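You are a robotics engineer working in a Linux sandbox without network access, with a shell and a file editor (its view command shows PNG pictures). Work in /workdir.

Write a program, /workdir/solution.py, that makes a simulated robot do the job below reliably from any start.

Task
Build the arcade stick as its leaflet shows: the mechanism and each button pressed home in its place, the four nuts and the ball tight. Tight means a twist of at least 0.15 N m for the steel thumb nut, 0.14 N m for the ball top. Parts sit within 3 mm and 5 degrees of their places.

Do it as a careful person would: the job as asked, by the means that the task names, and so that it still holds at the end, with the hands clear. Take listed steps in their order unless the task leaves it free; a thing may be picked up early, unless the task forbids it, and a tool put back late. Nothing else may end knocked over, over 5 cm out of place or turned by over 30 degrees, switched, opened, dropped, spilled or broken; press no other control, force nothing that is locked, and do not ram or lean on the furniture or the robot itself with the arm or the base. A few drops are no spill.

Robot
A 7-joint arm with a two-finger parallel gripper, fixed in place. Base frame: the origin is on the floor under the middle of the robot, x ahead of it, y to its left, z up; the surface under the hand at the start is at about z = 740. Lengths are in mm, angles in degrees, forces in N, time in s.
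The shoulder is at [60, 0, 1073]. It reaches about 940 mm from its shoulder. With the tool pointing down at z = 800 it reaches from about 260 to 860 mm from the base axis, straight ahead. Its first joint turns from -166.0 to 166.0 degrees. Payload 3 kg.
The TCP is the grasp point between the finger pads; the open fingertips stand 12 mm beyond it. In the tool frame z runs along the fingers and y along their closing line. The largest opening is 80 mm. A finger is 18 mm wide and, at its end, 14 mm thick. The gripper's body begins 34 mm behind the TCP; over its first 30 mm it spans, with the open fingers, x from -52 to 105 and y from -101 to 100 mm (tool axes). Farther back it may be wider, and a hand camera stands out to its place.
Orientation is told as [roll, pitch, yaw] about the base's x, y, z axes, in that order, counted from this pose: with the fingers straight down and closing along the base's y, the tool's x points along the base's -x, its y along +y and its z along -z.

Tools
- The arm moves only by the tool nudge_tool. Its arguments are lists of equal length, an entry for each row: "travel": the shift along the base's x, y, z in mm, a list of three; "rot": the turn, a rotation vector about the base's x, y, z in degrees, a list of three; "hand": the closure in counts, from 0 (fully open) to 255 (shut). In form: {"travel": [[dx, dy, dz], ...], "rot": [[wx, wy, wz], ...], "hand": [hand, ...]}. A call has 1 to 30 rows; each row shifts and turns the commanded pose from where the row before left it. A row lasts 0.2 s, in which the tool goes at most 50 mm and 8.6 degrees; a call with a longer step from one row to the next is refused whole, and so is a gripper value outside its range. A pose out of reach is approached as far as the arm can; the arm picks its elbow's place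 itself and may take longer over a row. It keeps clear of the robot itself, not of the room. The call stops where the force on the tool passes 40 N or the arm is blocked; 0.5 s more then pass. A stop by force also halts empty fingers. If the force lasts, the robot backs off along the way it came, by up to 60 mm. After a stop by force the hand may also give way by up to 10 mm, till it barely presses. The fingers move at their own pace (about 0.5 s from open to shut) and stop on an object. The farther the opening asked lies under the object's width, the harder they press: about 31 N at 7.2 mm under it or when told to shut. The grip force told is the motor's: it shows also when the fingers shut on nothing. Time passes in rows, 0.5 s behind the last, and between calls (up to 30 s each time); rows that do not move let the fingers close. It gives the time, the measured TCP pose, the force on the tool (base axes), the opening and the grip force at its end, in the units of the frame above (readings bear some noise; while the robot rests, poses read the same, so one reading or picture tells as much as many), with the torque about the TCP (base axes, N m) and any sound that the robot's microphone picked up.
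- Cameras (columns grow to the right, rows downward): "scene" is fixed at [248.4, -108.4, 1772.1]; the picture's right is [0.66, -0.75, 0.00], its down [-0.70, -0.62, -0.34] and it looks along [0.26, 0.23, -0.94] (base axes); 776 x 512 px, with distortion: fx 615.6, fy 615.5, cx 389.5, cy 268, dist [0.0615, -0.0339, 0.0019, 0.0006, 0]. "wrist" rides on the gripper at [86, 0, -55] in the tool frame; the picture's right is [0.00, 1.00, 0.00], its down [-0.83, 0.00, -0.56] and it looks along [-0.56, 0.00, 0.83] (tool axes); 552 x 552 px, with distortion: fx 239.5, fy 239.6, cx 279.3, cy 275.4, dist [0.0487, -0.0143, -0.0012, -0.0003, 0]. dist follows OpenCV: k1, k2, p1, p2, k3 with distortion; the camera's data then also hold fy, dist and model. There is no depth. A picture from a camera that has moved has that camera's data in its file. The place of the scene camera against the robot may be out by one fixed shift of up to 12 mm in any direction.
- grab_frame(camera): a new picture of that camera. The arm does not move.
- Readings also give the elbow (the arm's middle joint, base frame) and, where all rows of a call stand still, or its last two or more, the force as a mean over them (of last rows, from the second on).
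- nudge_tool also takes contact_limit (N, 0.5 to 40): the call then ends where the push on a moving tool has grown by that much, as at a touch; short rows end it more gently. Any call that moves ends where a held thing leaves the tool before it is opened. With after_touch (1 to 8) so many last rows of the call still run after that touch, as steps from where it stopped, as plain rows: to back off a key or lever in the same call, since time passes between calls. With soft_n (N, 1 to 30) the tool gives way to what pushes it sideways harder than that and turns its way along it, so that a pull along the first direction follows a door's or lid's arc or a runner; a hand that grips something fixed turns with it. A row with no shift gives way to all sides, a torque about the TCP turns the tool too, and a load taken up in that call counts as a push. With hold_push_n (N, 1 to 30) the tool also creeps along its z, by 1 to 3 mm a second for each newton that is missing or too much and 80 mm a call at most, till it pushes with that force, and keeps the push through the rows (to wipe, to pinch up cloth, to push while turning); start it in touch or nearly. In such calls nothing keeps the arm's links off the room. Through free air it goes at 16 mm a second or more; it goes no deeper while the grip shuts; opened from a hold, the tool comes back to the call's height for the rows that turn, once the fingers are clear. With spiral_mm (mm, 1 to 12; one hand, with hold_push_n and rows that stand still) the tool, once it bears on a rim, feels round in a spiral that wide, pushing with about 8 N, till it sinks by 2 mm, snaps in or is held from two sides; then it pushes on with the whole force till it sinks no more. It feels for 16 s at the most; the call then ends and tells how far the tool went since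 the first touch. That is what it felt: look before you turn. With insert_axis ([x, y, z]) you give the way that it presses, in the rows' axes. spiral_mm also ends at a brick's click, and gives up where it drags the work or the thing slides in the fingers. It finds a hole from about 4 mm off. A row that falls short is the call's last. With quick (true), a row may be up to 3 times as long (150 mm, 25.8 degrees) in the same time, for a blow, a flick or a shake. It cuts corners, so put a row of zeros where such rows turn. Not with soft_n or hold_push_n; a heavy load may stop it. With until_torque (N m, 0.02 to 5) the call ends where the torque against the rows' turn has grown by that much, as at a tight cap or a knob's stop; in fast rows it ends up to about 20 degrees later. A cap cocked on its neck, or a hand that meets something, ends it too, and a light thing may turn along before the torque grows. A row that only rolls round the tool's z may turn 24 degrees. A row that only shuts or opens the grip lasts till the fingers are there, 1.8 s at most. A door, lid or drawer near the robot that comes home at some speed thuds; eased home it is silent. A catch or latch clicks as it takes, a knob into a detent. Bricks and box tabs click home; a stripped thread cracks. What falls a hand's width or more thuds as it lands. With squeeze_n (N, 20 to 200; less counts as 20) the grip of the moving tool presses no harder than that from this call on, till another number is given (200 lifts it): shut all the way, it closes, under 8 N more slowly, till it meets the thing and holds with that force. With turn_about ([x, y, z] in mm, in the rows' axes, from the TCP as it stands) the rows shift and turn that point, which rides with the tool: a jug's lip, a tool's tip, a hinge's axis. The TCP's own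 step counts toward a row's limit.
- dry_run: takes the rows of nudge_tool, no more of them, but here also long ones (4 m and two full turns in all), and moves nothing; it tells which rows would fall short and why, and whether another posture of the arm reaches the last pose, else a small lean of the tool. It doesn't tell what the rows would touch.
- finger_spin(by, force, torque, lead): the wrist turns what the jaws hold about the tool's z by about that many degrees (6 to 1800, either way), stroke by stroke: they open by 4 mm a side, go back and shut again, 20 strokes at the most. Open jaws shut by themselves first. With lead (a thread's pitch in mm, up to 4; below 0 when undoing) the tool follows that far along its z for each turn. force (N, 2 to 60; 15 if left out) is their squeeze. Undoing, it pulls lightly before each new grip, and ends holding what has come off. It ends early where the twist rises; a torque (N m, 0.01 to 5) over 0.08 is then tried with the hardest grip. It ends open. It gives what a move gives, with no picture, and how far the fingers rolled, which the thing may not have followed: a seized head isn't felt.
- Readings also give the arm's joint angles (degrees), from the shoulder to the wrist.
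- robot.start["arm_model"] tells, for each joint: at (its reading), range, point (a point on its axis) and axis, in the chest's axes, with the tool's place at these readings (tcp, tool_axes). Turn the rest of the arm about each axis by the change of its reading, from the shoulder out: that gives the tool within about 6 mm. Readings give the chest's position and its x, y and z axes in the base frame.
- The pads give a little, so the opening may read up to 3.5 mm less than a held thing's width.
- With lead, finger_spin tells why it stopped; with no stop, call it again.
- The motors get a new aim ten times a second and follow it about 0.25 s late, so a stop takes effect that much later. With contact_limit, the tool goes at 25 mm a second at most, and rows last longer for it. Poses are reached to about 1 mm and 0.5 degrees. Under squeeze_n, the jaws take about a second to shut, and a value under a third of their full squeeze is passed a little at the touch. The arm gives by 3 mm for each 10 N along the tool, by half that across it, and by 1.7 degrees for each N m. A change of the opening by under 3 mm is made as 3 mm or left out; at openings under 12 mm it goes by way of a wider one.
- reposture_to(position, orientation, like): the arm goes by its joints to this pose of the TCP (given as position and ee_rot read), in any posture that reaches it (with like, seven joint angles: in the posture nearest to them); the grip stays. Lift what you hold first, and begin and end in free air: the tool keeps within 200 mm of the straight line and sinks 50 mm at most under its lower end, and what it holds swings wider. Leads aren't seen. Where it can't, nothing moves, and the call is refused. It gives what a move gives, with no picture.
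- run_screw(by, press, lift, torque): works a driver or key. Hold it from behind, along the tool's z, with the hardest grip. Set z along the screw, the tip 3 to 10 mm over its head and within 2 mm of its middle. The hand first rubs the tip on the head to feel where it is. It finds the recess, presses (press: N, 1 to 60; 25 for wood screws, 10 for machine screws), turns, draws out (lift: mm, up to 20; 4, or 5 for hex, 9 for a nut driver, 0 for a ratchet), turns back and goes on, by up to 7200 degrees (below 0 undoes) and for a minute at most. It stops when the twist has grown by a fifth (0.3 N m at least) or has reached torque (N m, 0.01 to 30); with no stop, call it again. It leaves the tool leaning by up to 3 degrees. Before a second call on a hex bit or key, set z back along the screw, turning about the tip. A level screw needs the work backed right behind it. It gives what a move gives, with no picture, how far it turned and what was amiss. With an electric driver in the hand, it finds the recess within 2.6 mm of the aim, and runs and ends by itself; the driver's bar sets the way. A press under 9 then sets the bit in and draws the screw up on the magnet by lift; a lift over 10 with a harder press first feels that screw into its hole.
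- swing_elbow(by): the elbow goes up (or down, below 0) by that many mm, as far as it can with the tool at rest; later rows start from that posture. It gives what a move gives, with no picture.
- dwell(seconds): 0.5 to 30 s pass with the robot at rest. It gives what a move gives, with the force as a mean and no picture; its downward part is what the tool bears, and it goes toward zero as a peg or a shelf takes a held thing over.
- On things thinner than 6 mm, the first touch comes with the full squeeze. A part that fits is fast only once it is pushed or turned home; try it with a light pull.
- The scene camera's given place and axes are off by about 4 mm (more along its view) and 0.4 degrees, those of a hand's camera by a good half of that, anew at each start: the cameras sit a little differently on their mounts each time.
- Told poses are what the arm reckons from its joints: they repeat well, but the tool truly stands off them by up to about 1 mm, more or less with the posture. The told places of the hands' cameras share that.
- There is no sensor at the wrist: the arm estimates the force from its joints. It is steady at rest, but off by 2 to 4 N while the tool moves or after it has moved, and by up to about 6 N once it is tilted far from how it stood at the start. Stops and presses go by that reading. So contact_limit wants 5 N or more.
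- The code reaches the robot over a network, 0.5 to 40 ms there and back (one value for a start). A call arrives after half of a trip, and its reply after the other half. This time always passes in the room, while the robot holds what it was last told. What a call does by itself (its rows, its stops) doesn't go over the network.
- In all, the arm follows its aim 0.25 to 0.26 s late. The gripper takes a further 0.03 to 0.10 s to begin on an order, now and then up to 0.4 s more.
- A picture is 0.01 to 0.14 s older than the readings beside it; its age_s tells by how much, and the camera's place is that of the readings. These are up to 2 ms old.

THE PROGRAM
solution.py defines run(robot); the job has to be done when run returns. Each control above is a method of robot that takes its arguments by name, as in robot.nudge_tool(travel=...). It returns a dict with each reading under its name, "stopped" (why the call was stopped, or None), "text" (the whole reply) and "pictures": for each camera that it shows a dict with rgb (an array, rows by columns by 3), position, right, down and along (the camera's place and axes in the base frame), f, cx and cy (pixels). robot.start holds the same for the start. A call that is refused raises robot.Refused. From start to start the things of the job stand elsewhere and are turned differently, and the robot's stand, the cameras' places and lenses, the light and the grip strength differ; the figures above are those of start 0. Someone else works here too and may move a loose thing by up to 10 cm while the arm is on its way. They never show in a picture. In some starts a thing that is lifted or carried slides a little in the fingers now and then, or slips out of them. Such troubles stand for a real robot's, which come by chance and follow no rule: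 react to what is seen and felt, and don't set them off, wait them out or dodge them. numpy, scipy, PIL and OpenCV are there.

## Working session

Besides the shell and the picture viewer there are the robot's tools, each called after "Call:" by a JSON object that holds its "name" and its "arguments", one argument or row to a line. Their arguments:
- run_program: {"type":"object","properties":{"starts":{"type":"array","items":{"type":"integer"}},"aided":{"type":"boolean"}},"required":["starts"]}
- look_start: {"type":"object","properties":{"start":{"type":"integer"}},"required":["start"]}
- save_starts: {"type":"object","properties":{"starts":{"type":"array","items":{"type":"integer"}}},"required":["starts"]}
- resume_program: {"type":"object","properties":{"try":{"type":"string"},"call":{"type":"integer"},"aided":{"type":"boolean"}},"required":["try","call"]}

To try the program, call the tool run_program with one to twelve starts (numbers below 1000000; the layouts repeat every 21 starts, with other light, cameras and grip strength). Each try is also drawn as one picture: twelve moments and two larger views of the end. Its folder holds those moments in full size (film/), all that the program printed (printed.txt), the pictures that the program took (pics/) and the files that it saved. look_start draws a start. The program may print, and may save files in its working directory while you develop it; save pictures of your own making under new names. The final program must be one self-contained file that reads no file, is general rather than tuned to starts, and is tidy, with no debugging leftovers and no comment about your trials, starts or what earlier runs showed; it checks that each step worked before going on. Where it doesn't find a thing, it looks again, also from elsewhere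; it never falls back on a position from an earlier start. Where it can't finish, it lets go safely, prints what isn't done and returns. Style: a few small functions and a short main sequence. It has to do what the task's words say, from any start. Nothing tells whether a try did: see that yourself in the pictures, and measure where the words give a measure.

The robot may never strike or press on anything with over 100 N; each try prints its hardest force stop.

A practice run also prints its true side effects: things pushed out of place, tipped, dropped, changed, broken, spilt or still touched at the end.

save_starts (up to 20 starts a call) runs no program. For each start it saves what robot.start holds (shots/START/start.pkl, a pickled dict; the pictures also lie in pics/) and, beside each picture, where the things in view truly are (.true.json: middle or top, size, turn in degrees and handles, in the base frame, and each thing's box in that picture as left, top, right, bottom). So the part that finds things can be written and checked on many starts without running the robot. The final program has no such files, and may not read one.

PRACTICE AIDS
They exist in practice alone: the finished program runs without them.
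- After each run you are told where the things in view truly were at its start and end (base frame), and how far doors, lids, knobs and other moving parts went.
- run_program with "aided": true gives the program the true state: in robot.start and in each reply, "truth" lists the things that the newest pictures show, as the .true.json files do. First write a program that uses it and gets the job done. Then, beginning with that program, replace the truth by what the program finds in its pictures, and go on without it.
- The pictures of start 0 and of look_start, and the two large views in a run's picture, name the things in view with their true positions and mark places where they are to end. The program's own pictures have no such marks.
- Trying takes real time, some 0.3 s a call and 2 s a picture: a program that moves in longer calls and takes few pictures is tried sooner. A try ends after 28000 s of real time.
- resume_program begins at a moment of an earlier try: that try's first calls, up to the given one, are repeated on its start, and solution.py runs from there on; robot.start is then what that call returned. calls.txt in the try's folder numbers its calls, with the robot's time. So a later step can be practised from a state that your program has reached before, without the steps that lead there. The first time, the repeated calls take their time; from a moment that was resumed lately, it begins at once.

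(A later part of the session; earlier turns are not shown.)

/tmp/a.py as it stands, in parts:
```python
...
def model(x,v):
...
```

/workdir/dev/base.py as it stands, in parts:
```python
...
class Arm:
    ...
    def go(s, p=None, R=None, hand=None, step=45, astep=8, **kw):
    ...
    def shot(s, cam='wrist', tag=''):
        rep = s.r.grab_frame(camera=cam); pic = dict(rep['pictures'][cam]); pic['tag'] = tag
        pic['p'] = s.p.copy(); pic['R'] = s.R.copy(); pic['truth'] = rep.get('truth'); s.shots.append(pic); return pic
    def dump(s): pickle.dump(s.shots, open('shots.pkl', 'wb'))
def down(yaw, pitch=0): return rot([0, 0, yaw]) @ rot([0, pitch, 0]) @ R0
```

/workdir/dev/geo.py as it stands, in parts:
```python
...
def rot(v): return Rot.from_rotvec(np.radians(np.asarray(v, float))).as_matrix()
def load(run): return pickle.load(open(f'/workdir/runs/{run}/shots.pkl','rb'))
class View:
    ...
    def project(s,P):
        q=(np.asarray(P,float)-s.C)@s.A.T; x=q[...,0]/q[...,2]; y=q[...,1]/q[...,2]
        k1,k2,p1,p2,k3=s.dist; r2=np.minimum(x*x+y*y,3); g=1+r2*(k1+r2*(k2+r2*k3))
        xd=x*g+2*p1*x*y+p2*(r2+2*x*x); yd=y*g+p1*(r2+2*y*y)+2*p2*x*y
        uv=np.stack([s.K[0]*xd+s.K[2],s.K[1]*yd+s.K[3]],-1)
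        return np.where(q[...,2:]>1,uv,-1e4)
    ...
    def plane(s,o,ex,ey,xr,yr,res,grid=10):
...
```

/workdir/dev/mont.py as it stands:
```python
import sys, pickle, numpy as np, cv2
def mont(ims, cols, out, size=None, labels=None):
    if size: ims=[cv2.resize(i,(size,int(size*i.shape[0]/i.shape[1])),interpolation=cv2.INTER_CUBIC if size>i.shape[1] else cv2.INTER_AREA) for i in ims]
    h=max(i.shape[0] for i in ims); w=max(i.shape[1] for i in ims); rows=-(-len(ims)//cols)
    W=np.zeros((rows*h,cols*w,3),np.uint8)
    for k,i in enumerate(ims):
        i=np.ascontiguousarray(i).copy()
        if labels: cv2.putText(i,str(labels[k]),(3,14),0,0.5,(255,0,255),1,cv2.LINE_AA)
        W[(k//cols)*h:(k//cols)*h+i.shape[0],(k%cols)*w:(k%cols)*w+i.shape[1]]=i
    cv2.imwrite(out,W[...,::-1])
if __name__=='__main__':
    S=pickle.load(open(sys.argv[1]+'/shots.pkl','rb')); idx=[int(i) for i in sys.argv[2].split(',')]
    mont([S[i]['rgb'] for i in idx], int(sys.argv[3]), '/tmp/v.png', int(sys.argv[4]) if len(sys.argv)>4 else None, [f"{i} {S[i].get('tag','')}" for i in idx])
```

View /tmp/v.png

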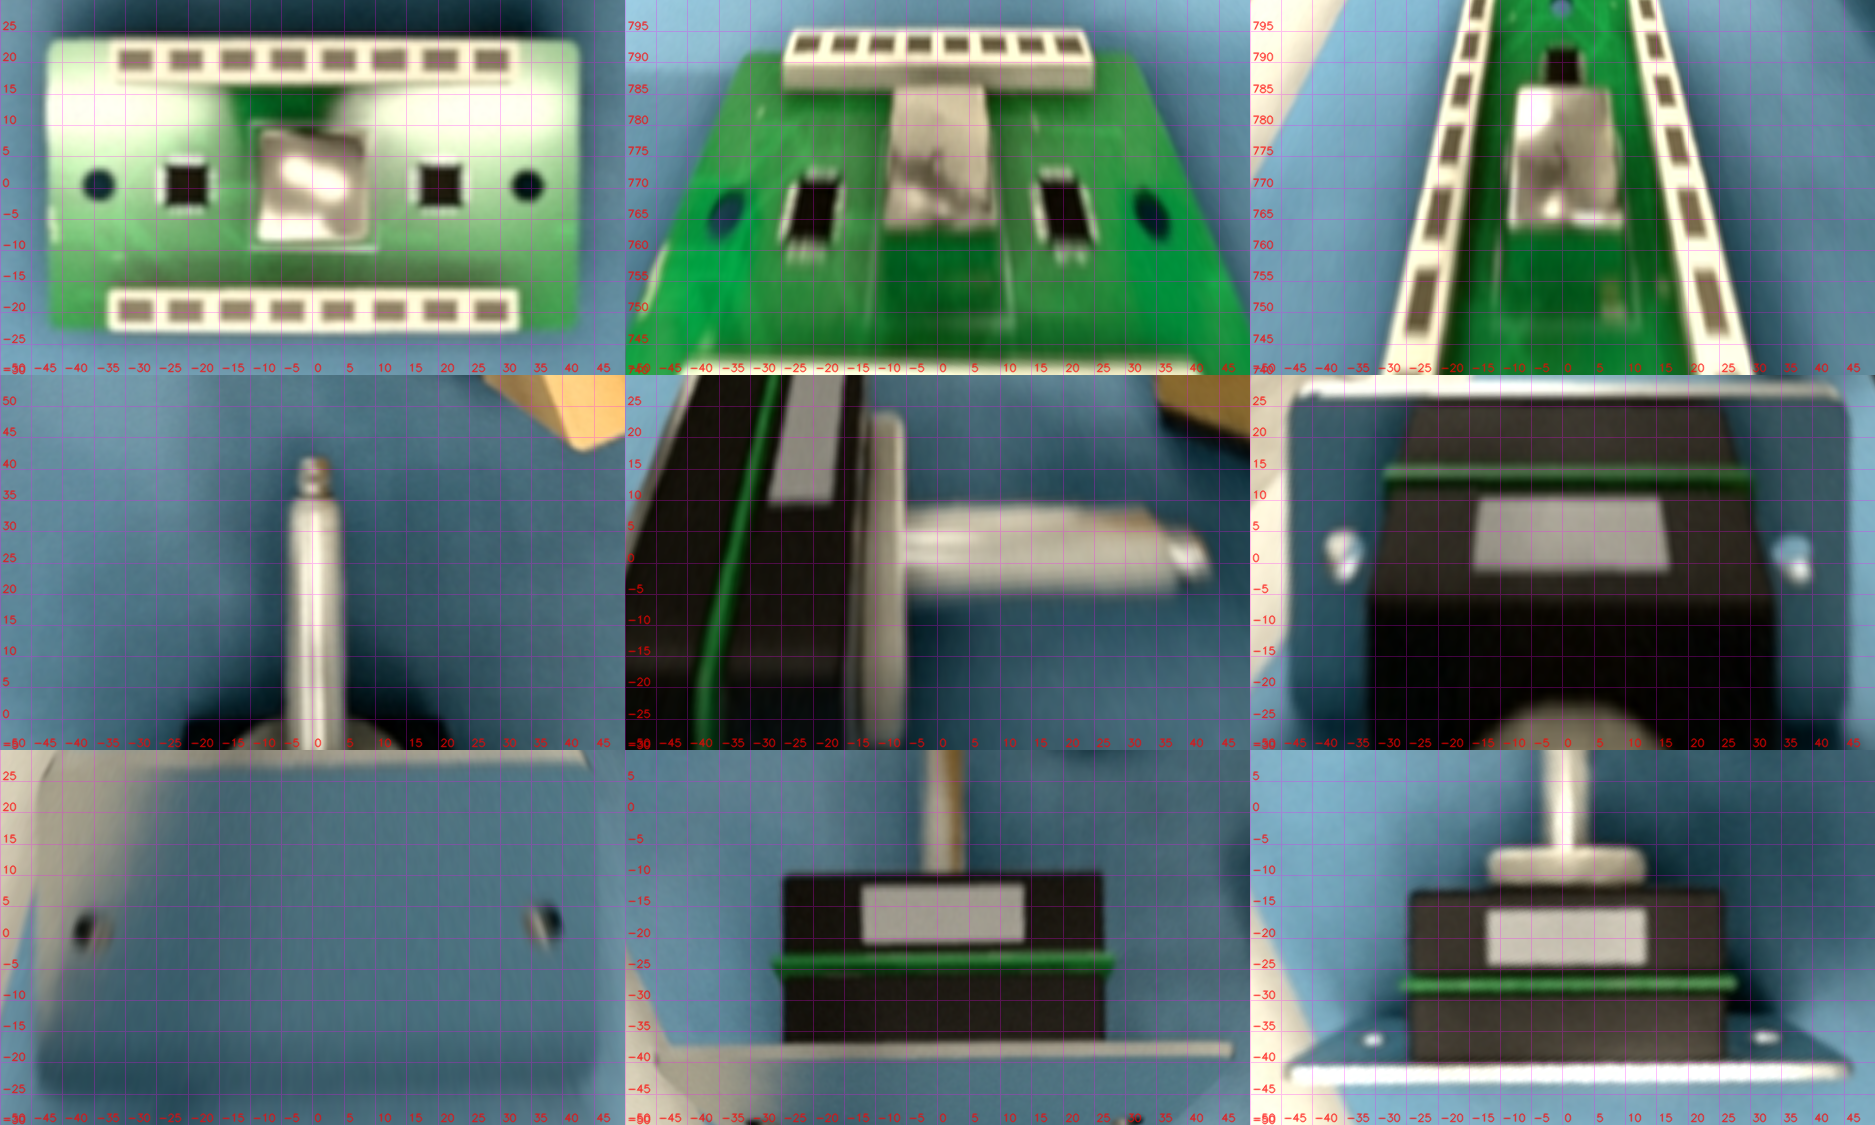

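```bash
cd /workdir
cat dev/base.py > solution.py; cat >> solution.py <<'E'
def run(robot):
    a = Arm(robot)
    th = {}
    def add(t):
        for o in (t if isinstance(t, list) else t['things']): th[(o['name'], tuple(o['centre']))] = o
    add(robot.start['truth'])
    def view(x, y, z, yaw=0, pitch=0, tag='', safe=880):
        R = down(yaw, pitch)
        if a.p[2] < safe: a.go([a.p[0], a.p[1], safe])
        mid = down((yaw + view.yaw) / 2, 0); view.yaw = yaw
        a.go([(a.p[0]+x)/2, (a.p[1]+y)/2, max(z, safe)], mid)
        a.go([x, y, max(z, safe)], R)
        if z < safe: a.go([x, y, z], R)
        add(a.shot(tag=tag)['truth'])
    view.yaw = 0
    w = [o for o in th.values() if 'washer' in o['name']][0]; ky = w['yaw'] + 90
    c = np.array(w['centre']) + rot([0, 0, ky]) @ [130, -40, 0]
    view(c[0], c[1], 950, ky, tag='over')
    for o in list(th.values()):
        if o['tilt'] and 'mech' not in o['name']:
            print(o)
            for yaw in (ky - 60, ky + 30, ky + 120):
                view(o['centre'][0] + 15*np.cos(np.radians(yaw)), o['centre'][1] + 15*np.sin(np.radians(yaw)), 805, yaw, tag=f"{o['name']} {yaw}")
    print([o for o in th.values() if 'start' in o['name']])
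    cam = robot.start['pictures']['scene']
    d = np.array([550, 300, 1000]) - cam['position']; az = np.degrees(np.arctan2(d[1], d[0]))
    for yaw in (az + 90, az):
        view(550, 300, 1000, yaw); a.shot('scene', tag='hand')
    for h in (128, 200, 255):
        a.go(hand=h); a.go(hand=h); print(h, a.rep['width'], a.rep['finger_force']); a.shot(tag=f'hand{h}')
    a.dump()
E
```

```text
(no output)
```

Call:
{"name": "run_program", "arguments": {
  "starts": [3,4,5,19],
  "aided": true
}}

```text
start 3: the program ran to its end; ended at 32 s after 35 calls; force stops 0; side effects: none; picture: runs/005_start3/film.png
truly, at the start (base frame, mm): encoder board middle [28.0, 742.0, 769.0], turned -45.0 degrees; control panel middle [176.0, 838.0, 777.0], turned -45.0 degrees; shaft sleeve middle [371.0, 361.0, 771.0], turned 111.0 degrees; dust washer middle [474.0, 332.0, 764.0], turned -45.0 degrees; joystick mechanism middle [129.0, 663.0, 775.0], turned 109.0 degrees; ball top middle [801.0, 339.0, 756.0], turned 0.0 degrees; steel thumb nut middle [209.0, 582.0, 756.0], turned -70.0 degrees; steel thumb nut middle [257.0, 540.0, 756.0], turned -99.0 degrees; steel thumb nut middle [345.0, 468.0, 756.0], turned 24.0 degrees; steel thumb nut middle [321.0, 443.0, 756.0], turned -45.0 degrees; arcade button middle [588.0, 370.0, 770.0], turned -45.0 degrees; arcade button middle [549.0, 552.0, 768.0], turned 111.0 degrees; arcade button middle [571.0, 303.0, 768.0], turned -142.0 degrees; arcade button middle [542.0, 415.0, 770.0], turned -45.0 degrees; arcade button middle [589.0, 462.0, 770.0], turned -45.0 degrees; arcade button middle [430.0, 280.0, 768.0], turned -120.0 degrees
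truly, at the end (base frame, mm): encoder board middle [28.0, 742.0, 769.0], turned -45.0 degrees; control panel middle [176.0, 838.0, 777.0], turned -45.0 degrees; shaft sleeve middle [371.0, 361.0, 771.0], turned 111.0 degrees; dust washer middle [474.0, 332.0, 764.0], turned -45.0 degrees; joystick mechanism middle [129.0, 663.0, 775.0], turned 109.0 degrees; ball top middle [801.0, 339.0, 756.0], turned 0.0 degrees; steel thumb nut middle [209.0, 582.0, 756.0], turned -70.0 degrees; steel thumb nut middle [257.0, 540.0, 756.0], turned -99.0 degrees; steel thumb nut middle [345.0, 468.0, 756.0], turned 24.0 degrees; steel thumb nut middle [321.0, 443.0, 756.0], turned -45.0 degrees; arcade button middle [588.0, 370.0, 770.0], turned -45.0 degrees; arcade button middle [549.0, 552.0, 768.0], turned 111.0 degrees; arcade button middle [571.0, 303.0, 768.0], turned -142.0 degrees; arcade button middle [542.0, 415.0, 770.0], turned -45.0 degrees; arcade button middle [589.0, 462.0, 770.0], turned -45.0 degrees; arcade button middle [430.0, 280.0, 768.0], turned -120.0 degrees
{'name': 'ball top', 'centre': [801.0, 339.0, 756.0], 'size': [35.0, 35.0, 33.0], 'yaw': 0.0, 'tilt': 180, 'foot_top_z': [740.0, 773.0]}
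[]
128 40.0 0.2
200 17.1 0.0
255 0.0 30.7

start 4: the program ran to its end; ended at 34 s after 35 calls; force stops 0; side effects: none; picture: runs/005_start4/film.png
truly, at the start (base frame, mm): encoder board middle [134.0, 707.0, 769.0], turned -45.0 degrees; control panel middle [282.0, 803.0, 777.0], turned -45.0 degrees; shaft sleeve middle [651.0, 156.0, 771.0], turned 19.0 degrees; dust washer middle [580.0, 297.0, 764.0], turned -45.0 degrees; joystick mechanism middle [166.0, 592.0, 775.0], turned -136.0 degrees; ball top middle [677.0, 245.0, 767.0], turned 26.0 degrees; steel thumb nut middle [325.0, 556.0, 756.0], turned -165.0 degrees; steel thumb nut middle [348.0, 486.0, 756.0], turned -45.0 degrees; steel thumb nut middle [380.0, 461.0, 756.0], turned 51.0 degrees; steel thumb nut middle [436.0, 423.0, 756.0], turned -123.0 degrees; arcade button middle [694.0, 334.0, 770.0], turned -45.0 degrees; arcade button middle [781.0, 442.0, 768.0], turned -148.0 degrees; arcade button middle [786.0, 336.0, 770.0], turned -45.0 degrees; arcade button middle [648.0, 380.0, 770.0], turned -45.0 degrees; arcade button middle [695.0, 426.0, 770.0], turned -45.0 degrees; arcade button middle [779.0, 165.0, 757.0], turned -146.0 degrees
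truly, at the end (base frame, mm): encoder board middle [134.0, 707.0, 769.0], turned -45.0 degrees; control panel middle [282.0, 803.0, 777.0], turned -45.0 degrees; shaft sleeve middle [651.0, 156.0, 771.0], turned 19.0 degrees; dust washer middle [580.0, 297.0, 764.0], turned -45.0 degrees; joystick mechanism middle [166.0, 592.0, 775.0], turned -136.0 degrees; ball top middle [677.0, 245.0, 767.0], turned 26.0 degrees; steel thumb nut middle [325.0, 556.0, 756.0], turned -165.0 degrees; steel thumb nut middle [348.0, 486.0, 756.0], turned -45.0 degrees; steel thumb nut middle [380.0, 461.0, 756.0], turned 51.0 degrees; steel thumb nut middle [436.0, 423.0, 756.0], turned -123.0 degrees; arcade button middle [694.0, 334.0, 770.0], turned -45.0 degrees; arcade button middle [781.0, 442.0, 768.0], turned -148.0 degrees; arcade button middle [786.0, 336.0, 770.0], turned -45.0 degrees; arcade button middle [648.0, 380.0, 770.0], turned -45.0 degrees; arcade button middle [695.0, 426.0, 770.0], turned -45.0 degrees; arcade button middle [779.0, 165.0, 757.0], turned -146.0 degrees
{'name': 'arcade button', 'centre': [779.0, 165.0, 757.0], 'size': [33.0, 33.0, 34.0], 'yaw': -146.0, 'tilt': 180, 'foot_top_z': [740.0, 774.0]}
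[]
128 40.0 0.1
200 17.0 0.0
255 0.0 22.9

start 5: the program ran to its end; ended at 32 s after 35 calls; force stops 0; side effects: none; picture: runs/005_start5/film.png
truly, at the start (base frame, mm): encoder board middle [64.0, 636.0, 769.0], turned -45.0 degrees; control panel middle [211.0, 732.0, 777.0], turned -45.0 degrees; shaft sleeve middle [720.0, 177.0, 760.0], turned 62.0 degrees; dust washer middle [509.0, 226.0, 764.0], turned -45.0 degrees; joystick mechanism middle [159.0, 527.0, 775.0], turned -142.0 degrees; ball top middle [600.0, 83.0, 767.0], turned -82.0 degrees; steel thumb nut middle [238.0, 455.0, 756.0], turned -45.0 degrees; steel thumb nut middle [277.0, 416.0, 756.0], turned -45.0 degrees; steel thumb nut middle [317.0, 376.0, 756.0], turned -45.0 degrees; steel thumb nut middle [356.0, 337.0, 756.0], turned -45.0 degrees; arcade button middle [580.0, 233.0, 766.0], turned 119.0 degrees; arcade button middle [443.0, 629.0, 768.0], turned 143.0 degrees; arcade button middle [715.0, 265.0, 770.0], turned -45.0 degrees; arcade button middle [578.0, 309.0, 770.0], turned -45.0 degrees; arcade button middle [624.0, 356.0, 770.0], turned -45.0 degrees; arcade button middle [451.0, 313.0, 768.0], turned -169.0 degrees
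truly, at the end (base frame, mm): encoder board middle [64.0, 636.0, 769.0], turned -45.0 degrees; control panel middle [211.0, 732.0, 777.0], turned -45.0 degrees; shaft sleeve middle [720.0, 177.0, 760.0], turned 62.0 degrees; dust washer middle [509.0, 226.0, 764.0], turned -45.0 degrees; joystick mechanism middle [159.0, 527.0, 775.0], turned -142.0 degrees; ball top middle [600.0, 83.0, 767.0], turned -82.0 degrees; steel thumb nut middle [238.0, 455.0, 756.0], turned -45.0 degrees; steel thumb nut middle [277.0, 416.0, 756.0], turned -45.0 degrees; steel thumb nut middle [317.0, 376.0, 756.0], turned -45.0 degrees; steel thumb nut middle [356.0, 337.0, 756.0], turned -45.0 degrees; arcade button middle [580.0, 233.0, 766.0], turned 119.0 degrees; arcade button middle [443.0, 629.0, 768.0], turned 143.0 degrees; arcade button middle [715.0, 265.0, 770.0], turned -45.0 degrees; arcade button middle [578.0, 309.0, 770.0], turned -45.0 degrees; arcade button middle [624.0, 356.0, 770.0], turned -45.0 degrees; arcade button middle [451.0, 313.0, 768.0], turned -169.0 degrees
{'name': 'arcade button', 'centre': [580.0, 233.0, 766.0], 'size': [33.0, 33.0, 34.0], 'yaw': 119.0, 'tilt': 84, 'foot_top_z': [744.0, 788.0]}
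[]
128 40.1 0.0
200 16.9 0.1
255 0.0 32.7

start 19: the program ran to its end; ended at 34 s after 35 calls; force stops 0; side effects: none; picture: runs/005_start19/film.png
truly, at the start (base frame, mm): encoder board middle [445.0, 505.0, 769.0], turned -90.0 degrees; control panel middle [617.0, 468.0, 777.0], turned -90.0 degrees; shaft sleeve middle [699.0, -211.0, 771.0], turned -103.0 degrees; dust washer middle [470.0, -100.0, 764.0], turned -90.0 degrees; joystick mechanism middle [446.0, 341.0, 775.0], turned -172.0 degrees; ball top middle [561.0, -324.0, 757.0], turned 82.0 degrees; steel thumb nut middle [440.0, 254.0, 756.0], turned -90.0 degrees; steel thumb nut middle [440.0, 198.0, 756.0], turned -90.0 degrees; steel thumb nut middle [440.0, 142.0, 756.0], turned -90.0 degrees; steel thumb nut middle [440.0, 86.0, 756.0], turned -90.0 degrees; arcade button middle [577.0, -154.0, 770.0], turned -90.0 degrees; arcade button middle [713.0, 82.0, 768.0], turned 111.0 degrees; arcade button middle [643.0, -218.0, 770.0], turned -90.0 degrees; arcade button middle [577.0, -90.0, 770.0], turned -90.0 degrees; arcade button middle [526.0, -86.0, 768.0], turned -6.0 degrees; arcade button middle [419.0, 16.0, 768.0], turned 157.0 degrees
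truly, at the end (base frame, mm): encoder board middle [445.0, 505.0, 769.0], turned -90.0 degrees; control panel middle [617.0, 468.0, 777.0], turned -90.0 degrees; shaft sleeve middle [699.0, -211.0, 771.0], turned -103.0 degrees; dust washer middle [470.0, -100.0, 764.0], turned -90.0 degrees; joystick mechanism middle [446.0, 341.0, 775.0], turned -172.0 degrees; ball top middle [561.0, -324.0, 757.0], turned 82.0 degrees; steel thumb nut middle [440.0, 254.0, 756.0], turned -90.0 degrees; steel thumb nut middle [440.0, 198.0, 756.0], turned -90.0 degrees; steel thumb nut middle [440.0, 142.0, 756.0], turned -90.0 degrees; steel thumb nut middle [440.0, 86.0, 756.0], turned -90.0 degrees; arcade button middle [577.0, -154.0, 770.0], turned -90.0 degrees; arcade button middle [713.0, 82.0, 768.0], turned 111.0 degrees; arcade button middle [643.0, -218.0, 770.0], turned -90.0 degrees; arcade button middle [577.0, -90.0, 770.0], turned -90.0 degrees; arcade button middle [526.0, -86.0, 768.0], turned -6.0 degrees; arcade button middle [419.0, 16.0, 768.0], turned 157.0 degrees
{'name': 'ball top', 'centre': [561.0, -324.0, 757.0], 'size': [35.0, 35.0, 33.0], 'yaw': 82.0, 'tilt': 77, 'foot_top_z': [730.0, 785.0]}
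[]
128 40.0 0.2
200 17.1 0.0
255 0.0 23.0
```

```bash
cd /workdir; cat > /tmp/b.py <<'E'
import sys; sys.path.insert(0,'/workdir/dev')
from geo import *
ims=[]
for s,c in ((3,(801,339,756)),(4,(779,165,757)),(5,(580,233,766)),(19,(561,-324,757))):
    S=load(f'005_start{s}')
    for i in (1,2,3):
        v=View(S[i]); u,w=v.project(c).astype(int); ims.append(cv2.resize(v.rgb[w-50:w+50,u-50:u+50],(300,300),interpolation=cv2.INTER_CUBIC))
S=load('005_start5')
for i in (6,7,8): ims.append(cv2.resize(S[i]['rgb'][310:480,195:365],(300,300),interpolation=cv2.INTER_CUBIC))
for s,i in ((3,4),(3,5),(5,4)):
    S=load(f'005_start{s}'); v=View(S[i]); u,w=v.project(S[i]['p']+[0,0,60]).astype(int); im=np.pad(v.rgb,((200,200),(200,200),(0,0)))
    ims.append(cv2.resize(im[w+100:w+300,u+100:u+300],(300,300),interpolation=cv2.INTER_CUBIC))
mont(ims,6,'/tmp/v.png')
E
python3 /tmp/b.py
```

```text
(no output)
```

View /tmp/v.png

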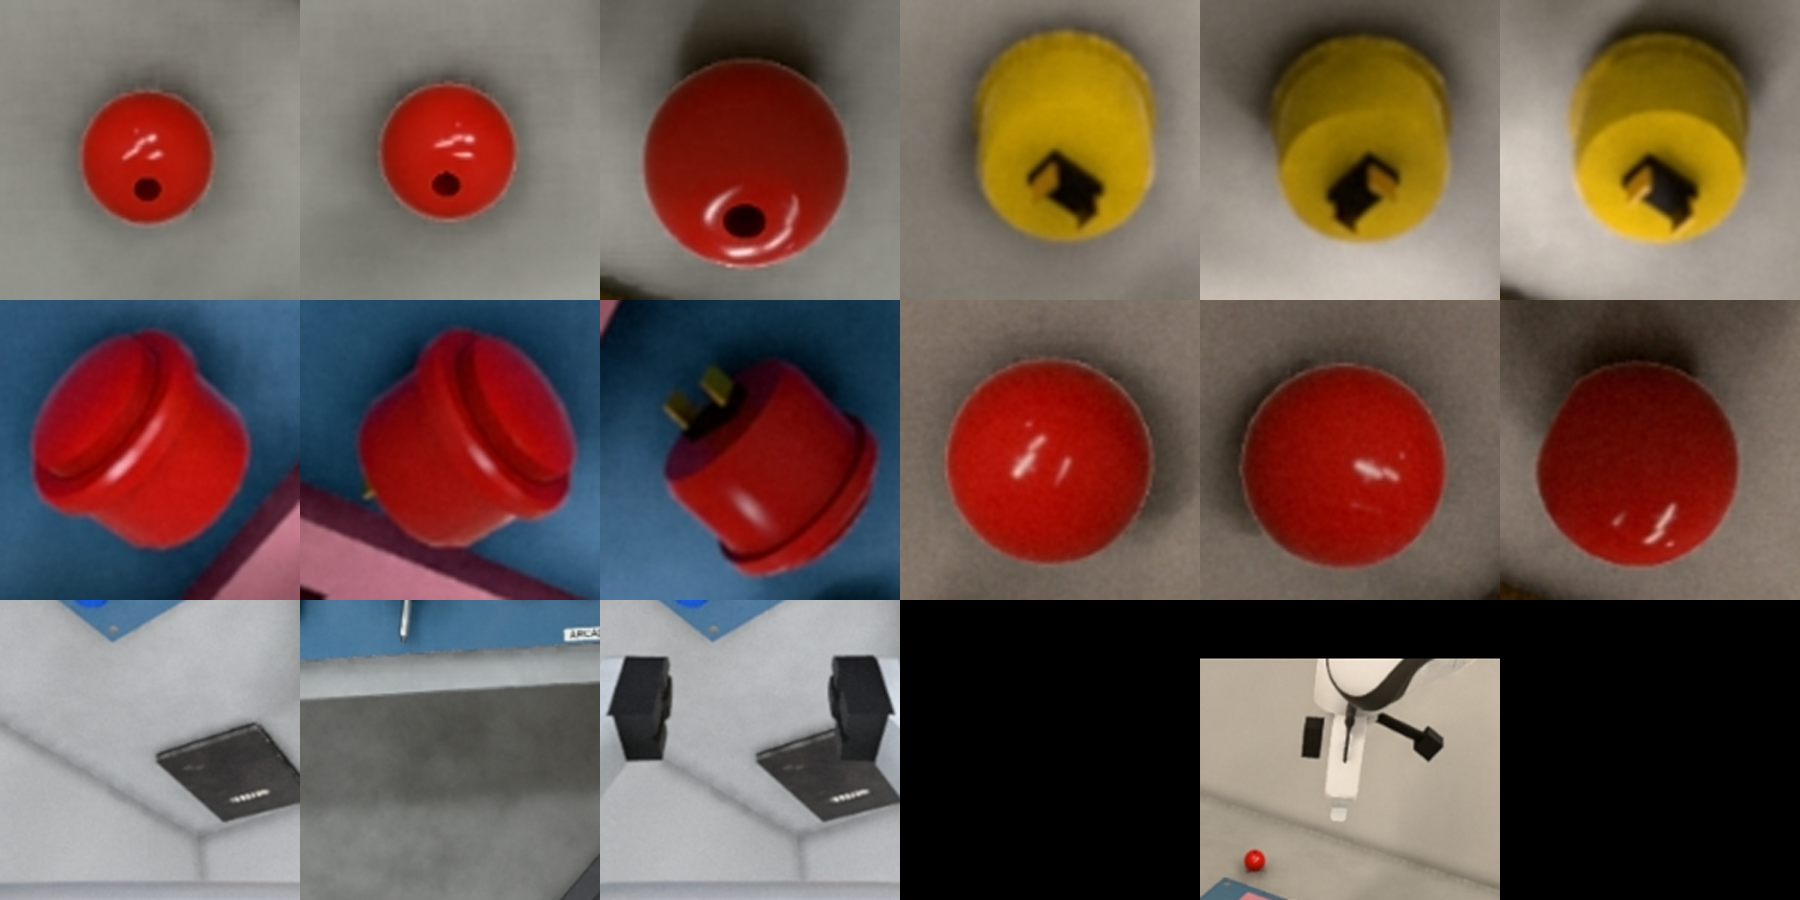

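```bash
cd /workdir; cat > /tmp/b.py <<'E'
import sys; sys.path.insert(0,'/workdir/dev')
from geo import *
ims=[]
for s in (3,19):
  S=[p for p in load(f'005_start{s}') if p['tag']=='hand']
  for i,p in enumerate(S):
    v=View(p); R=p['R']; ex=R[:,0] if i==1 else R[:,1]
    if s==3 and i==1 or s==19 and i==1: ims.append(v.plane(p['p'],ex,-R[:,2],(-110,130),(-30,170),0.4,10))
S=load('005_start3')
print([p['tag'] for p in S])
for t in ('hand128','hand255'):
    p=[p for p in S if p['tag']==t][0]; ims.append(cv2.resize(p['rgb'][320:445,205:355],(600,500),interpolation=cv2.INTER_CUBIC))
S=load('005_start5'); c=np.array([580,233,766.])
print([p['tag'] for p in S])
for i in (3,):
    v=View(S[i]); d=c-v.C; d/=np.linalg.norm(d); ax=np.array([-np.cos(np.radians(119+90)),-np.sin(np.radians(119+90)),0.1]); 
    for az in (29,):
        ax=np.array([np.cos(np.radians(az)),np.sin(np.radians(az)),0]); 
    ims.append(v.plane(c,(1,0,0),(0,1,0),(-30,30),(-25,25),0.1,5))
S=load('005_start4'); print([p['tag'] for p in S])
for p in S:
    if 'start' in p['tag']:
        o=[t for t in p['truth'] if t['name']=='start button' and t['tilt']][0]; print(o); ims.append(View(p).plane(o['centre'],(1,0,0),(0,1,0),(-30,30),(-25,25),0.1,5))
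mont(ims[:6],3,'/tmp/v.png')
E
python3 /tmp/b.py
```

```text
['over', 'ball top -15.0', 'ball top 75.0', 'ball top 165.0', '', 'hand', '', 'hand', 'hand128', 'hand200', 'hand255']
['over', 'arcade button -15.0', 'arcade button 75.0', 'arcade button 165.0', '', 'hand', '', 'hand', 'hand128', 'hand200', 'hand255']
['over', 'arcade button -15.0', 'arcade button 75.0', 'arcade button 165.0', '', 'hand', '', 'hand', 'hand128', 'hand200', 'hand255']
```

View /tmp/v.png

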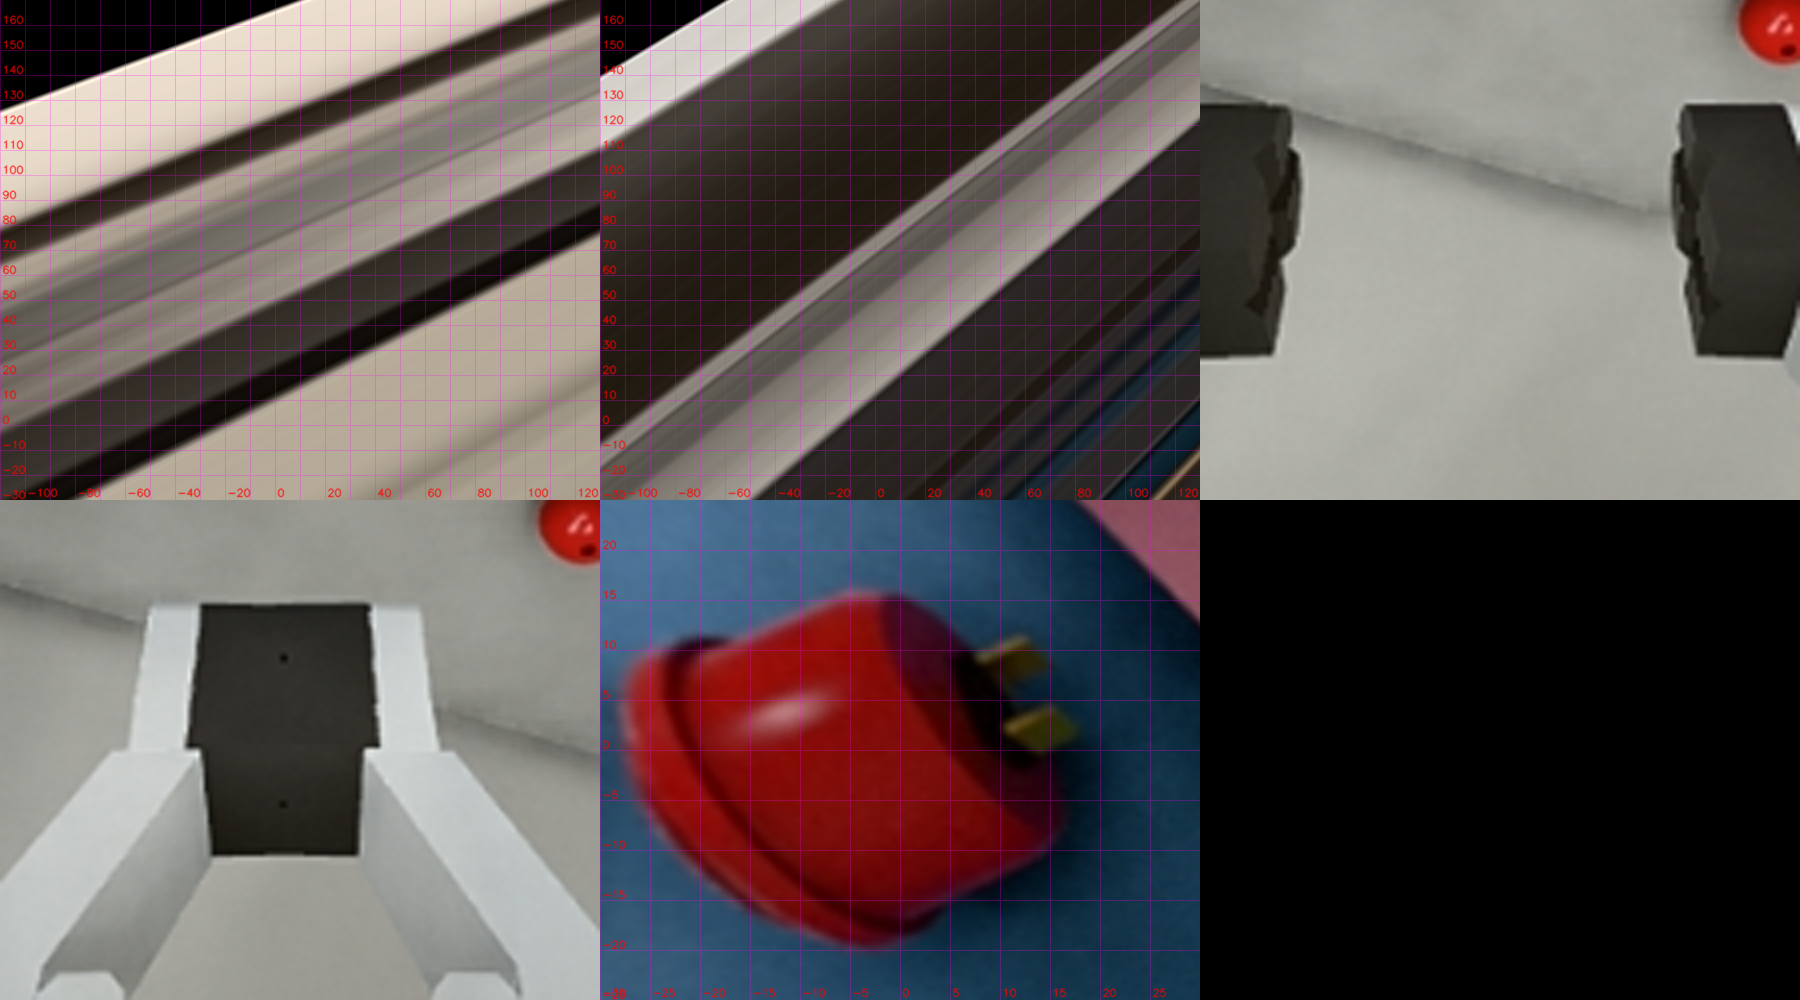

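```bash
cd /workdir; cat > /tmp/b.py <<'E'
import sys; sys.path.insert(0,'/workdir/dev')
from geo import *
ims=[]
for s in (3,):
  S=[p for p in load(f'005_start{s}') if p['tag']=='hand']
  for i,p in enumerate(S):
    v=View(p); R=p['R']; ex=R[:,0] if i==0 else R[:,1]
    ims.append(v.plane(p['p'],ex,-R[:,2],(-130,130),(-30,190),0.42,10)); print(v.C-p['p'])
mont(ims,2,'/tmp/v.png')
E
python3 /tmp/b.py
```

```text
[-1032.9   386.2   572.7]
[-1033.8   387.1   573.7]
```

View /tmp/v.png

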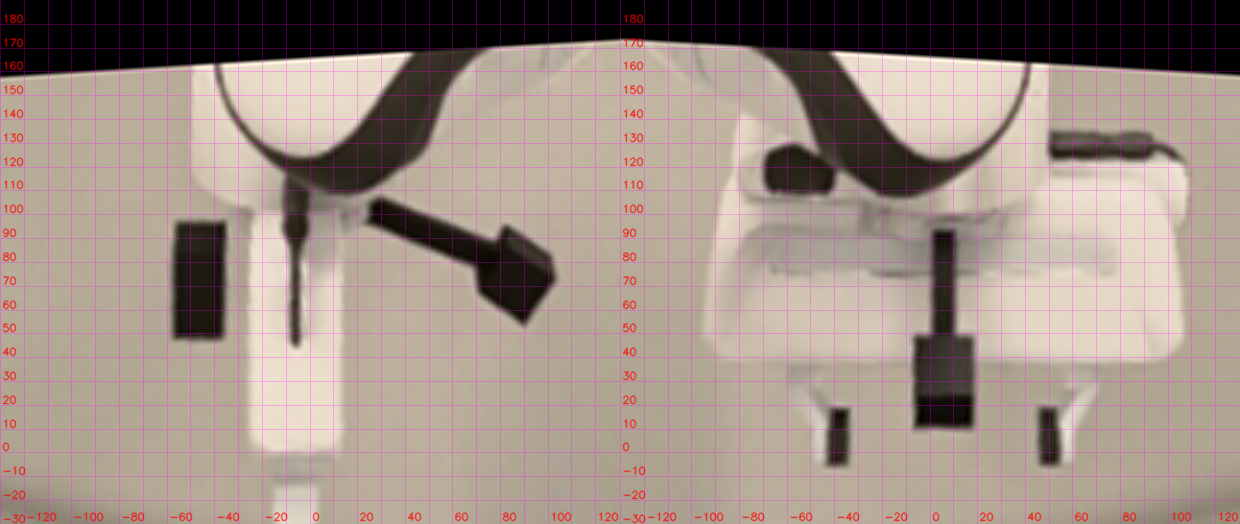

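```bash
cd /workdir
cat dev/base.py > solution.py; cat >> solution.py <<'E'
def K(x, y, z): return np.array([585 + y, 170 - x, z], float)
def unit(az): return np.array([np.cos(np.radians(az)), np.sin(np.radians(az)), 0])
def st(a, tag=''): r = a.rep; print(tag, r['position'], r['ee_rot'], 'F', r['contact_force'], 'M', r['moment'], 'w', r['width'], r['finger_force'], r['stopped'], [k for k in r if 'sound' in k or 'heard' in k])
def run(robot):
    a = Arm(robot)
    a.go([450, 330, 900], down(-67)); st(a, 'go')
    for i in range(3): a.go([450, 330, 900], down(-67)); st(a, 'again')
    for i in range(2): a.go(); st(a, 'zero')
    for i in range(4): a.go(a.p + [0.3, 0, 0]); st(a, '+.3x')
    s = unit(-67); g = np.array([452, 335, 775]) + 9 * s + [0, 0, -0.6]
    R = down(-67, 45 - 4)
    a.go(g - 70 * R[:, 2], R, hand=150); a.shot(); 
    a.go(g, R, step=15); st(a, 'at'); print(a.rep['joint angles'])
    a.go(hand=255); st(a, 'shut'); a.shot()
    a.go(a.p + [0, 0, 70], step=20); st(a, 'up'); a.shot()
    R2 = down(0, -45)
    spot = K(-200, -150, 750 + 51)
    a.go(spot + [0, 0, 50], down(-30, 0)); a.go(spot + [0, 0, 50], R2); st(a, 'turned'); a.shot();  print(a.rep['joint angles'])
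    a.go(spot + [0, 0, 8], R2, step=15)
    a.go(spot + [0, 0, -6], R2, step=2, contact_limit=6); st(a, 'down'); print(a.rep['text']); a.shot(); a.shot('scene')
    a.go(hand=150); st(a, 'open')
    a.go(a.p - 60 * R2[:, 2], step=20); a.shot()
    a.dump()
E
```

```text
(no output)
```

Call:
{"name": "run_program", "arguments": {
  "starts": [0]
}}

```text
start 0: the program ran to its end; ended at 23 s after 27 calls; force stops 1, the hardest at 40 N; side effects: none; picture: runs/006_start0/film.png
truly, at the start (base frame, mm): encoder board middle [445.0, 505.0, 769.0], turned -90.0 degrees; control panel middle [617.0, 468.0, 777.0], turned -90.0 degrees; shaft sleeve middle [378.0, 1.0, 760.0], turned 4.0 degrees; dust washer middle [470.0, -100.0, 764.0], turned -90.0 degrees; joystick mechanism middle [452.0, 335.0, 775.0], turned -67.0 degrees; ball top middle [471.0, -247.0, 767.0], turned -75.0 degrees; steel thumb nut middle [461.0, 246.0, 756.0], turned -177.0 degrees; steel thumb nut middle [463.0, 186.0, 756.0], turned 15.0 degrees; steel thumb nut middle [467.0, 115.0, 756.0], turned -125.0 degrees; steel thumb nut middle [450.0, 62.0, 756.0], turned -146.0 degrees; arcade button middle [517.0, -187.0, 768.0], turned -49.0 degrees; arcade button middle [693.0, -57.0, 768.0], turned 8.0 degrees; arcade button middle [643.0, -218.0, 770.0], turned -90.0 degrees; arcade button middle [577.0, -90.0, 770.0], turned -90.0 degrees; arcade button middle [643.0, -90.0, 770.0], turned -90.0 degrees; arcade button middle [394.0, -201.0, 768.0], turned -140.0 degrees
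truly, at the end (base frame, mm): encoder board middle [445.0, 505.0, 769.0], turned -90.0 degrees; control panel middle [617.0, 468.0, 777.0], turned -90.0 degrees; shaft sleeve middle [378.0, 1.0, 760.0], turned 4.0 degrees; dust washer middle [470.0, -100.0, 764.0], turned -90.0 degrees; joystick mechanism middle [453.0, 335.0, 775.0], turned -67.0 degrees; ball top middle [471.0, -247.0, 767.0], turned -75.0 degrees; steel thumb nut middle [461.0, 246.0, 756.0], turned -177.0 degrees; steel thumb nut middle [463.0, 186.0, 756.0], turned 15.0 degrees; steel thumb nut middle [467.0, 115.0, 756.0], turned -125.0 degrees; steel thumb nut middle [450.0, 62.0, 756.0], turned -146.0 degrees; arcade button middle [517.0, -187.0, 768.0], turned -49.0 degrees; arcade button middle [693.0, -57.0, 768.0], turned 8.0 degrees; arcade button middle [643.0, -218.0, 770.0], turned -90.0 degrees; arcade button middle [577.0, -90.0, 770.0], turned -90.0 degrees; arcade button middle [643.0, -90.0, 770.0], turned -90.0 degrees; arcade button middle [394.0, -201.0, 768.0], turned -140.0 degrees
0.08, -0.09] w 80.0 0.2 None []
zero [449.5, 330.3, 899.9] [0.0, -0.1, -66.8] F [1.4, 0.0, -1.1] M [-0.07, 0.09, -0.08] w 80.0 0.1 None []
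+.3x [450.3, 330.3, 900.3] [0.0, -0.1, -66.8] F [1.5, 0.6, -2.0] M [-0.12, 0.03, -0.08] w 80.0 0.0 None []
+.3x [450.2, 330.4, 900.4] [0.0, -0.1, -66.8] F [1.6, 0.5, -2.0] M [-0.12, 0.03, -0.07] w 80.0 0.2 None []
+.3x [450.7, 329.6, 900.2] [0.0, -0.1, -66.8] F [1.6, 0.3, -1.3] M [-0.09, 0.02, -0.07] w 80.0 0.0 None []
+.3x [450.7, 329.7, 900.1] [0.0, -0.1, -66.8] F [1.5, 0.3, -1.3] M [-0.08, 0.02, -0.07] w 80.0 0.1 None []
STOP stopped in row 4: the force on the tool passed its limit at 40 N (the readings are from after the stop); the commanded pose is now the measured one
at [464.7, 304.4, 802.9] [0.1, 40.8, -67.2] F [-3.1, 0.2, 4.1] M [-0.37, -0.3, -0.16] w 33.1 0.1 stopped in row 4: the force on the tool passed its limit at 40 N (the readings are from after the stop); the commanded pose is now the measured one []
[23.2, 25.4, 5.2, 130.8, 67.0, 42.4, 36.4]
shut [464.7, 304.4, 802.8] [0.1, 40.8, -67.2] F [-1.3, 1.1, 1.0] M [-0.19, -0.12, -0.04] w 0.0 23.7 None []
up [465.0, 304.0, 872.4] [0.0, 40.7, -67.2] F [-0.9, 1.7, -0.7] M [-0.03, -0.18, -0.06] w 0.0 23.5 None []
turned [434.2, 370.0, 851.7] [0.5, -44.7, -0.3] F [0.8, -0.9, -1.4] M [-0.04, -0.18, -0.14] w 0.0 23.1 None []
[119.1, 48.8, -72.2, 141.2, -53.6, -7.8, 119.9]
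STOP stopped in row 3: the force on the tool changed by as much as was asked; the commanded pose now lies on the row's line, as far along as the tool got
down [435.6, 370.3, 817.5] [-0.4, -45.5, 0.2] F [-0.4, 0.2, 6.8] M [-0.09, 0.07, -0.12] w 0.0 24.0 stopped in row 3: the force on the tool changed by as much as was asked; the commanded pose now lies on the row's line, as far along as the tool got []
t: 20.0
position: [435.6, 370.3, 817.5]
ee_rot: [-0.4, -45.5, 0.2]
contact_force: [-0.4, 0.2, 6.8]
moment: [-0.09, 0.07, -0.12]
width: 0.0
finger_force: 24.0
joint angles: [117.6, 56.8, -68.4, 140.1, -46.0, -11.4, 118.7]
elbow: [-1.9, 285.1, 1221.0]
joints allow a turn about the tool's z of: [200.0, -360.0]
chest position: [-0.1, 0.0, 1073.0]
chest axes: [[1.0, 0.0, 0.0001], [0.0, 1.0, 0.0], [-0.0001, 0.0, 1.0]]
stops so far: 1, the hardest at 40 N
stopped in row 3: the force on the tool changed by as much as was asked; the commanded pose now lies on the row's line, as far along as the tool got
open [435.6, 370.3, 817.7] [-0.4, -45.5, 0.2] F [0.6, -0.2, -0.9] M [-0.03, -0.26, 0.06] w 33.0 0.0 None []
```

```bash
cd /workdir; head -7 runs/006_start0/printed.txt; python3 - <<'E'
import pickle,numpy as np
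for i in (0,1,2,7):
    m=pickle.load(open(f'/workdir/shots/{i}/start.pkl','rb'))['arm_model']; P=np.array(m['point']); A=np.array(m['axis'])
    print(m['at'], np.linalg.norm(np.diff(np.vstack([P,m['tcp']]),axis=0),axis=1).round(1))
E
```

```text
go [449.9, 329.5, 899.8] [0.0, 0.0, -67.4] F [0.9, -0.3, -0.7] M [-0.06, 0.12, -0.15] w 80.0 0.0 None []
again [449.1, 330.2, 899.8] [0.0, -0.1, -66.8] F [0.6, -0.9, -0.7] M [0.18, -0.07, -0.04] w 80.0 0.1 None []
again [450.7, 330.2, 900.0] [0.0, -0.1, -66.8] F [0.2, 0.2, -0.9] M [-0.01, 0.03, -0.16] w 80.0 0.1 None []
again [450.6, 330.2, 900.0] [0.0, -0.1, -66.8] F [0.4, 0.1, -0.6] M [0.04, 0.05, -0.17] w 80.0 0.0 None []
zero [449.4, 330.3, 899.9] [0.0, -0.1, -66.8] F [1.3, 0.0, -1.1] M [-0.06, 0.08, -0.09] w 80.0 0.2 None []
zero [449.5, 330.3, 899.9] [0.0, -0.1, -66.8] F [1.4, 0.0, -1.1] M [-0.07, 0.09, -0.08] w 80.0 0.1 None []
+.3x [450.3, 330.3, 900.3] [0.0, -0.1, -66.8] F [1.5, 0.6, -2.0] M [-0.12, 0.03, -0.08] w 80.0 0.0 None []
[56.29, -3.96, 0.31, 122.86, 0.02, 61.08, 56.58] [  0.  316.   82.5 392.8   0.  138.5 100. ]
[75.34, -7.9, 0.98, 128.64, 0.11, 59.27, 76.34] [  0.  316.   82.5 392.8   0.  138.6 100. ]
[13.09, -36.48, 0.78, 149.73, 0.49, 66.81, 13.5] [  0.  316.   82.5 392.7   0.  138.5 100. ]
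[4.86, -23.92, 0.92, 144.0, 0.41, 59.87, 5.5] [  0.  316.   82.5 392.7   0.  138.6 100. ]
```

```bash
cd /workdir
cat > dev/truth.py <<'E'
import json,pickle,numpy as np,sys
sys.path.insert(0,'/workdir/dev')
from geo import rot
def things(i):
    th={}
    for c in ('scene','wrist'):
        for t in json.load(open(f'/workdir/shots/{i}/pics/000_{c}.true.json'))['things']: th[(t['name'],tuple(t['centre']))]=t
    return list(th.values())
def kit(i):
    T=things(i%21); f=lambda n:[t for t in T if n in t['name']][0]; yaw=f('washer')['yaw']; R=rot([0,0,yaw])
    o=np.mean([np.array(f(n)['centre'])-R@k for n,k in (('washer',(270,-115,0)),('panel',(-298,32,0)),('board',(-335,-140,0)))],0); o[2]=0
    return o,R,yaw
E
cat > /tmp/b.py <<'E'
import sys; sys.path.insert(0,'/workdir/dev')
from geo import *; from truth import *
ims=[]
for i in range(21):
    best=None
    for j in (i,i+21):
        if j<40:
            p=pickle.load(open(f'shots/{j}/start.pkl','rb'))['pictures']['scene']
            if best is None or p['along'][2]<best['along'][2]: best=p
    o,R,yaw=kit(i); ims.append(View(best).plane(o+[0,0,760],R[:,0],R[:,1],(-480,600),(-260,240),1.7,0))
mont(ims,3,'/tmp/v.png',labels=range(21))
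for n in ('mech','nut','sleeve','top','button'):
    P=np.array([(np.array(t['centre'])-kit(i)[0])@kit(i)[1] for i in range(21) for t in things(i) if n in t['name']]); print(n,P.min(0).round(),P.max(0).round())
E
python3 /tmp/b.py
```

```text
mech [-231. -199.  764.] [  -8. -109.  775.]
nut [-113. -147.  756.] [ 115. -108.  756.]
sleeve [ -81. -207.  746.] [461. 123. 771.]
top [ 172. -194.  756.] [497. 156. 767.]
button [ -81. -199.  757.] [506. 207. 770.]
```

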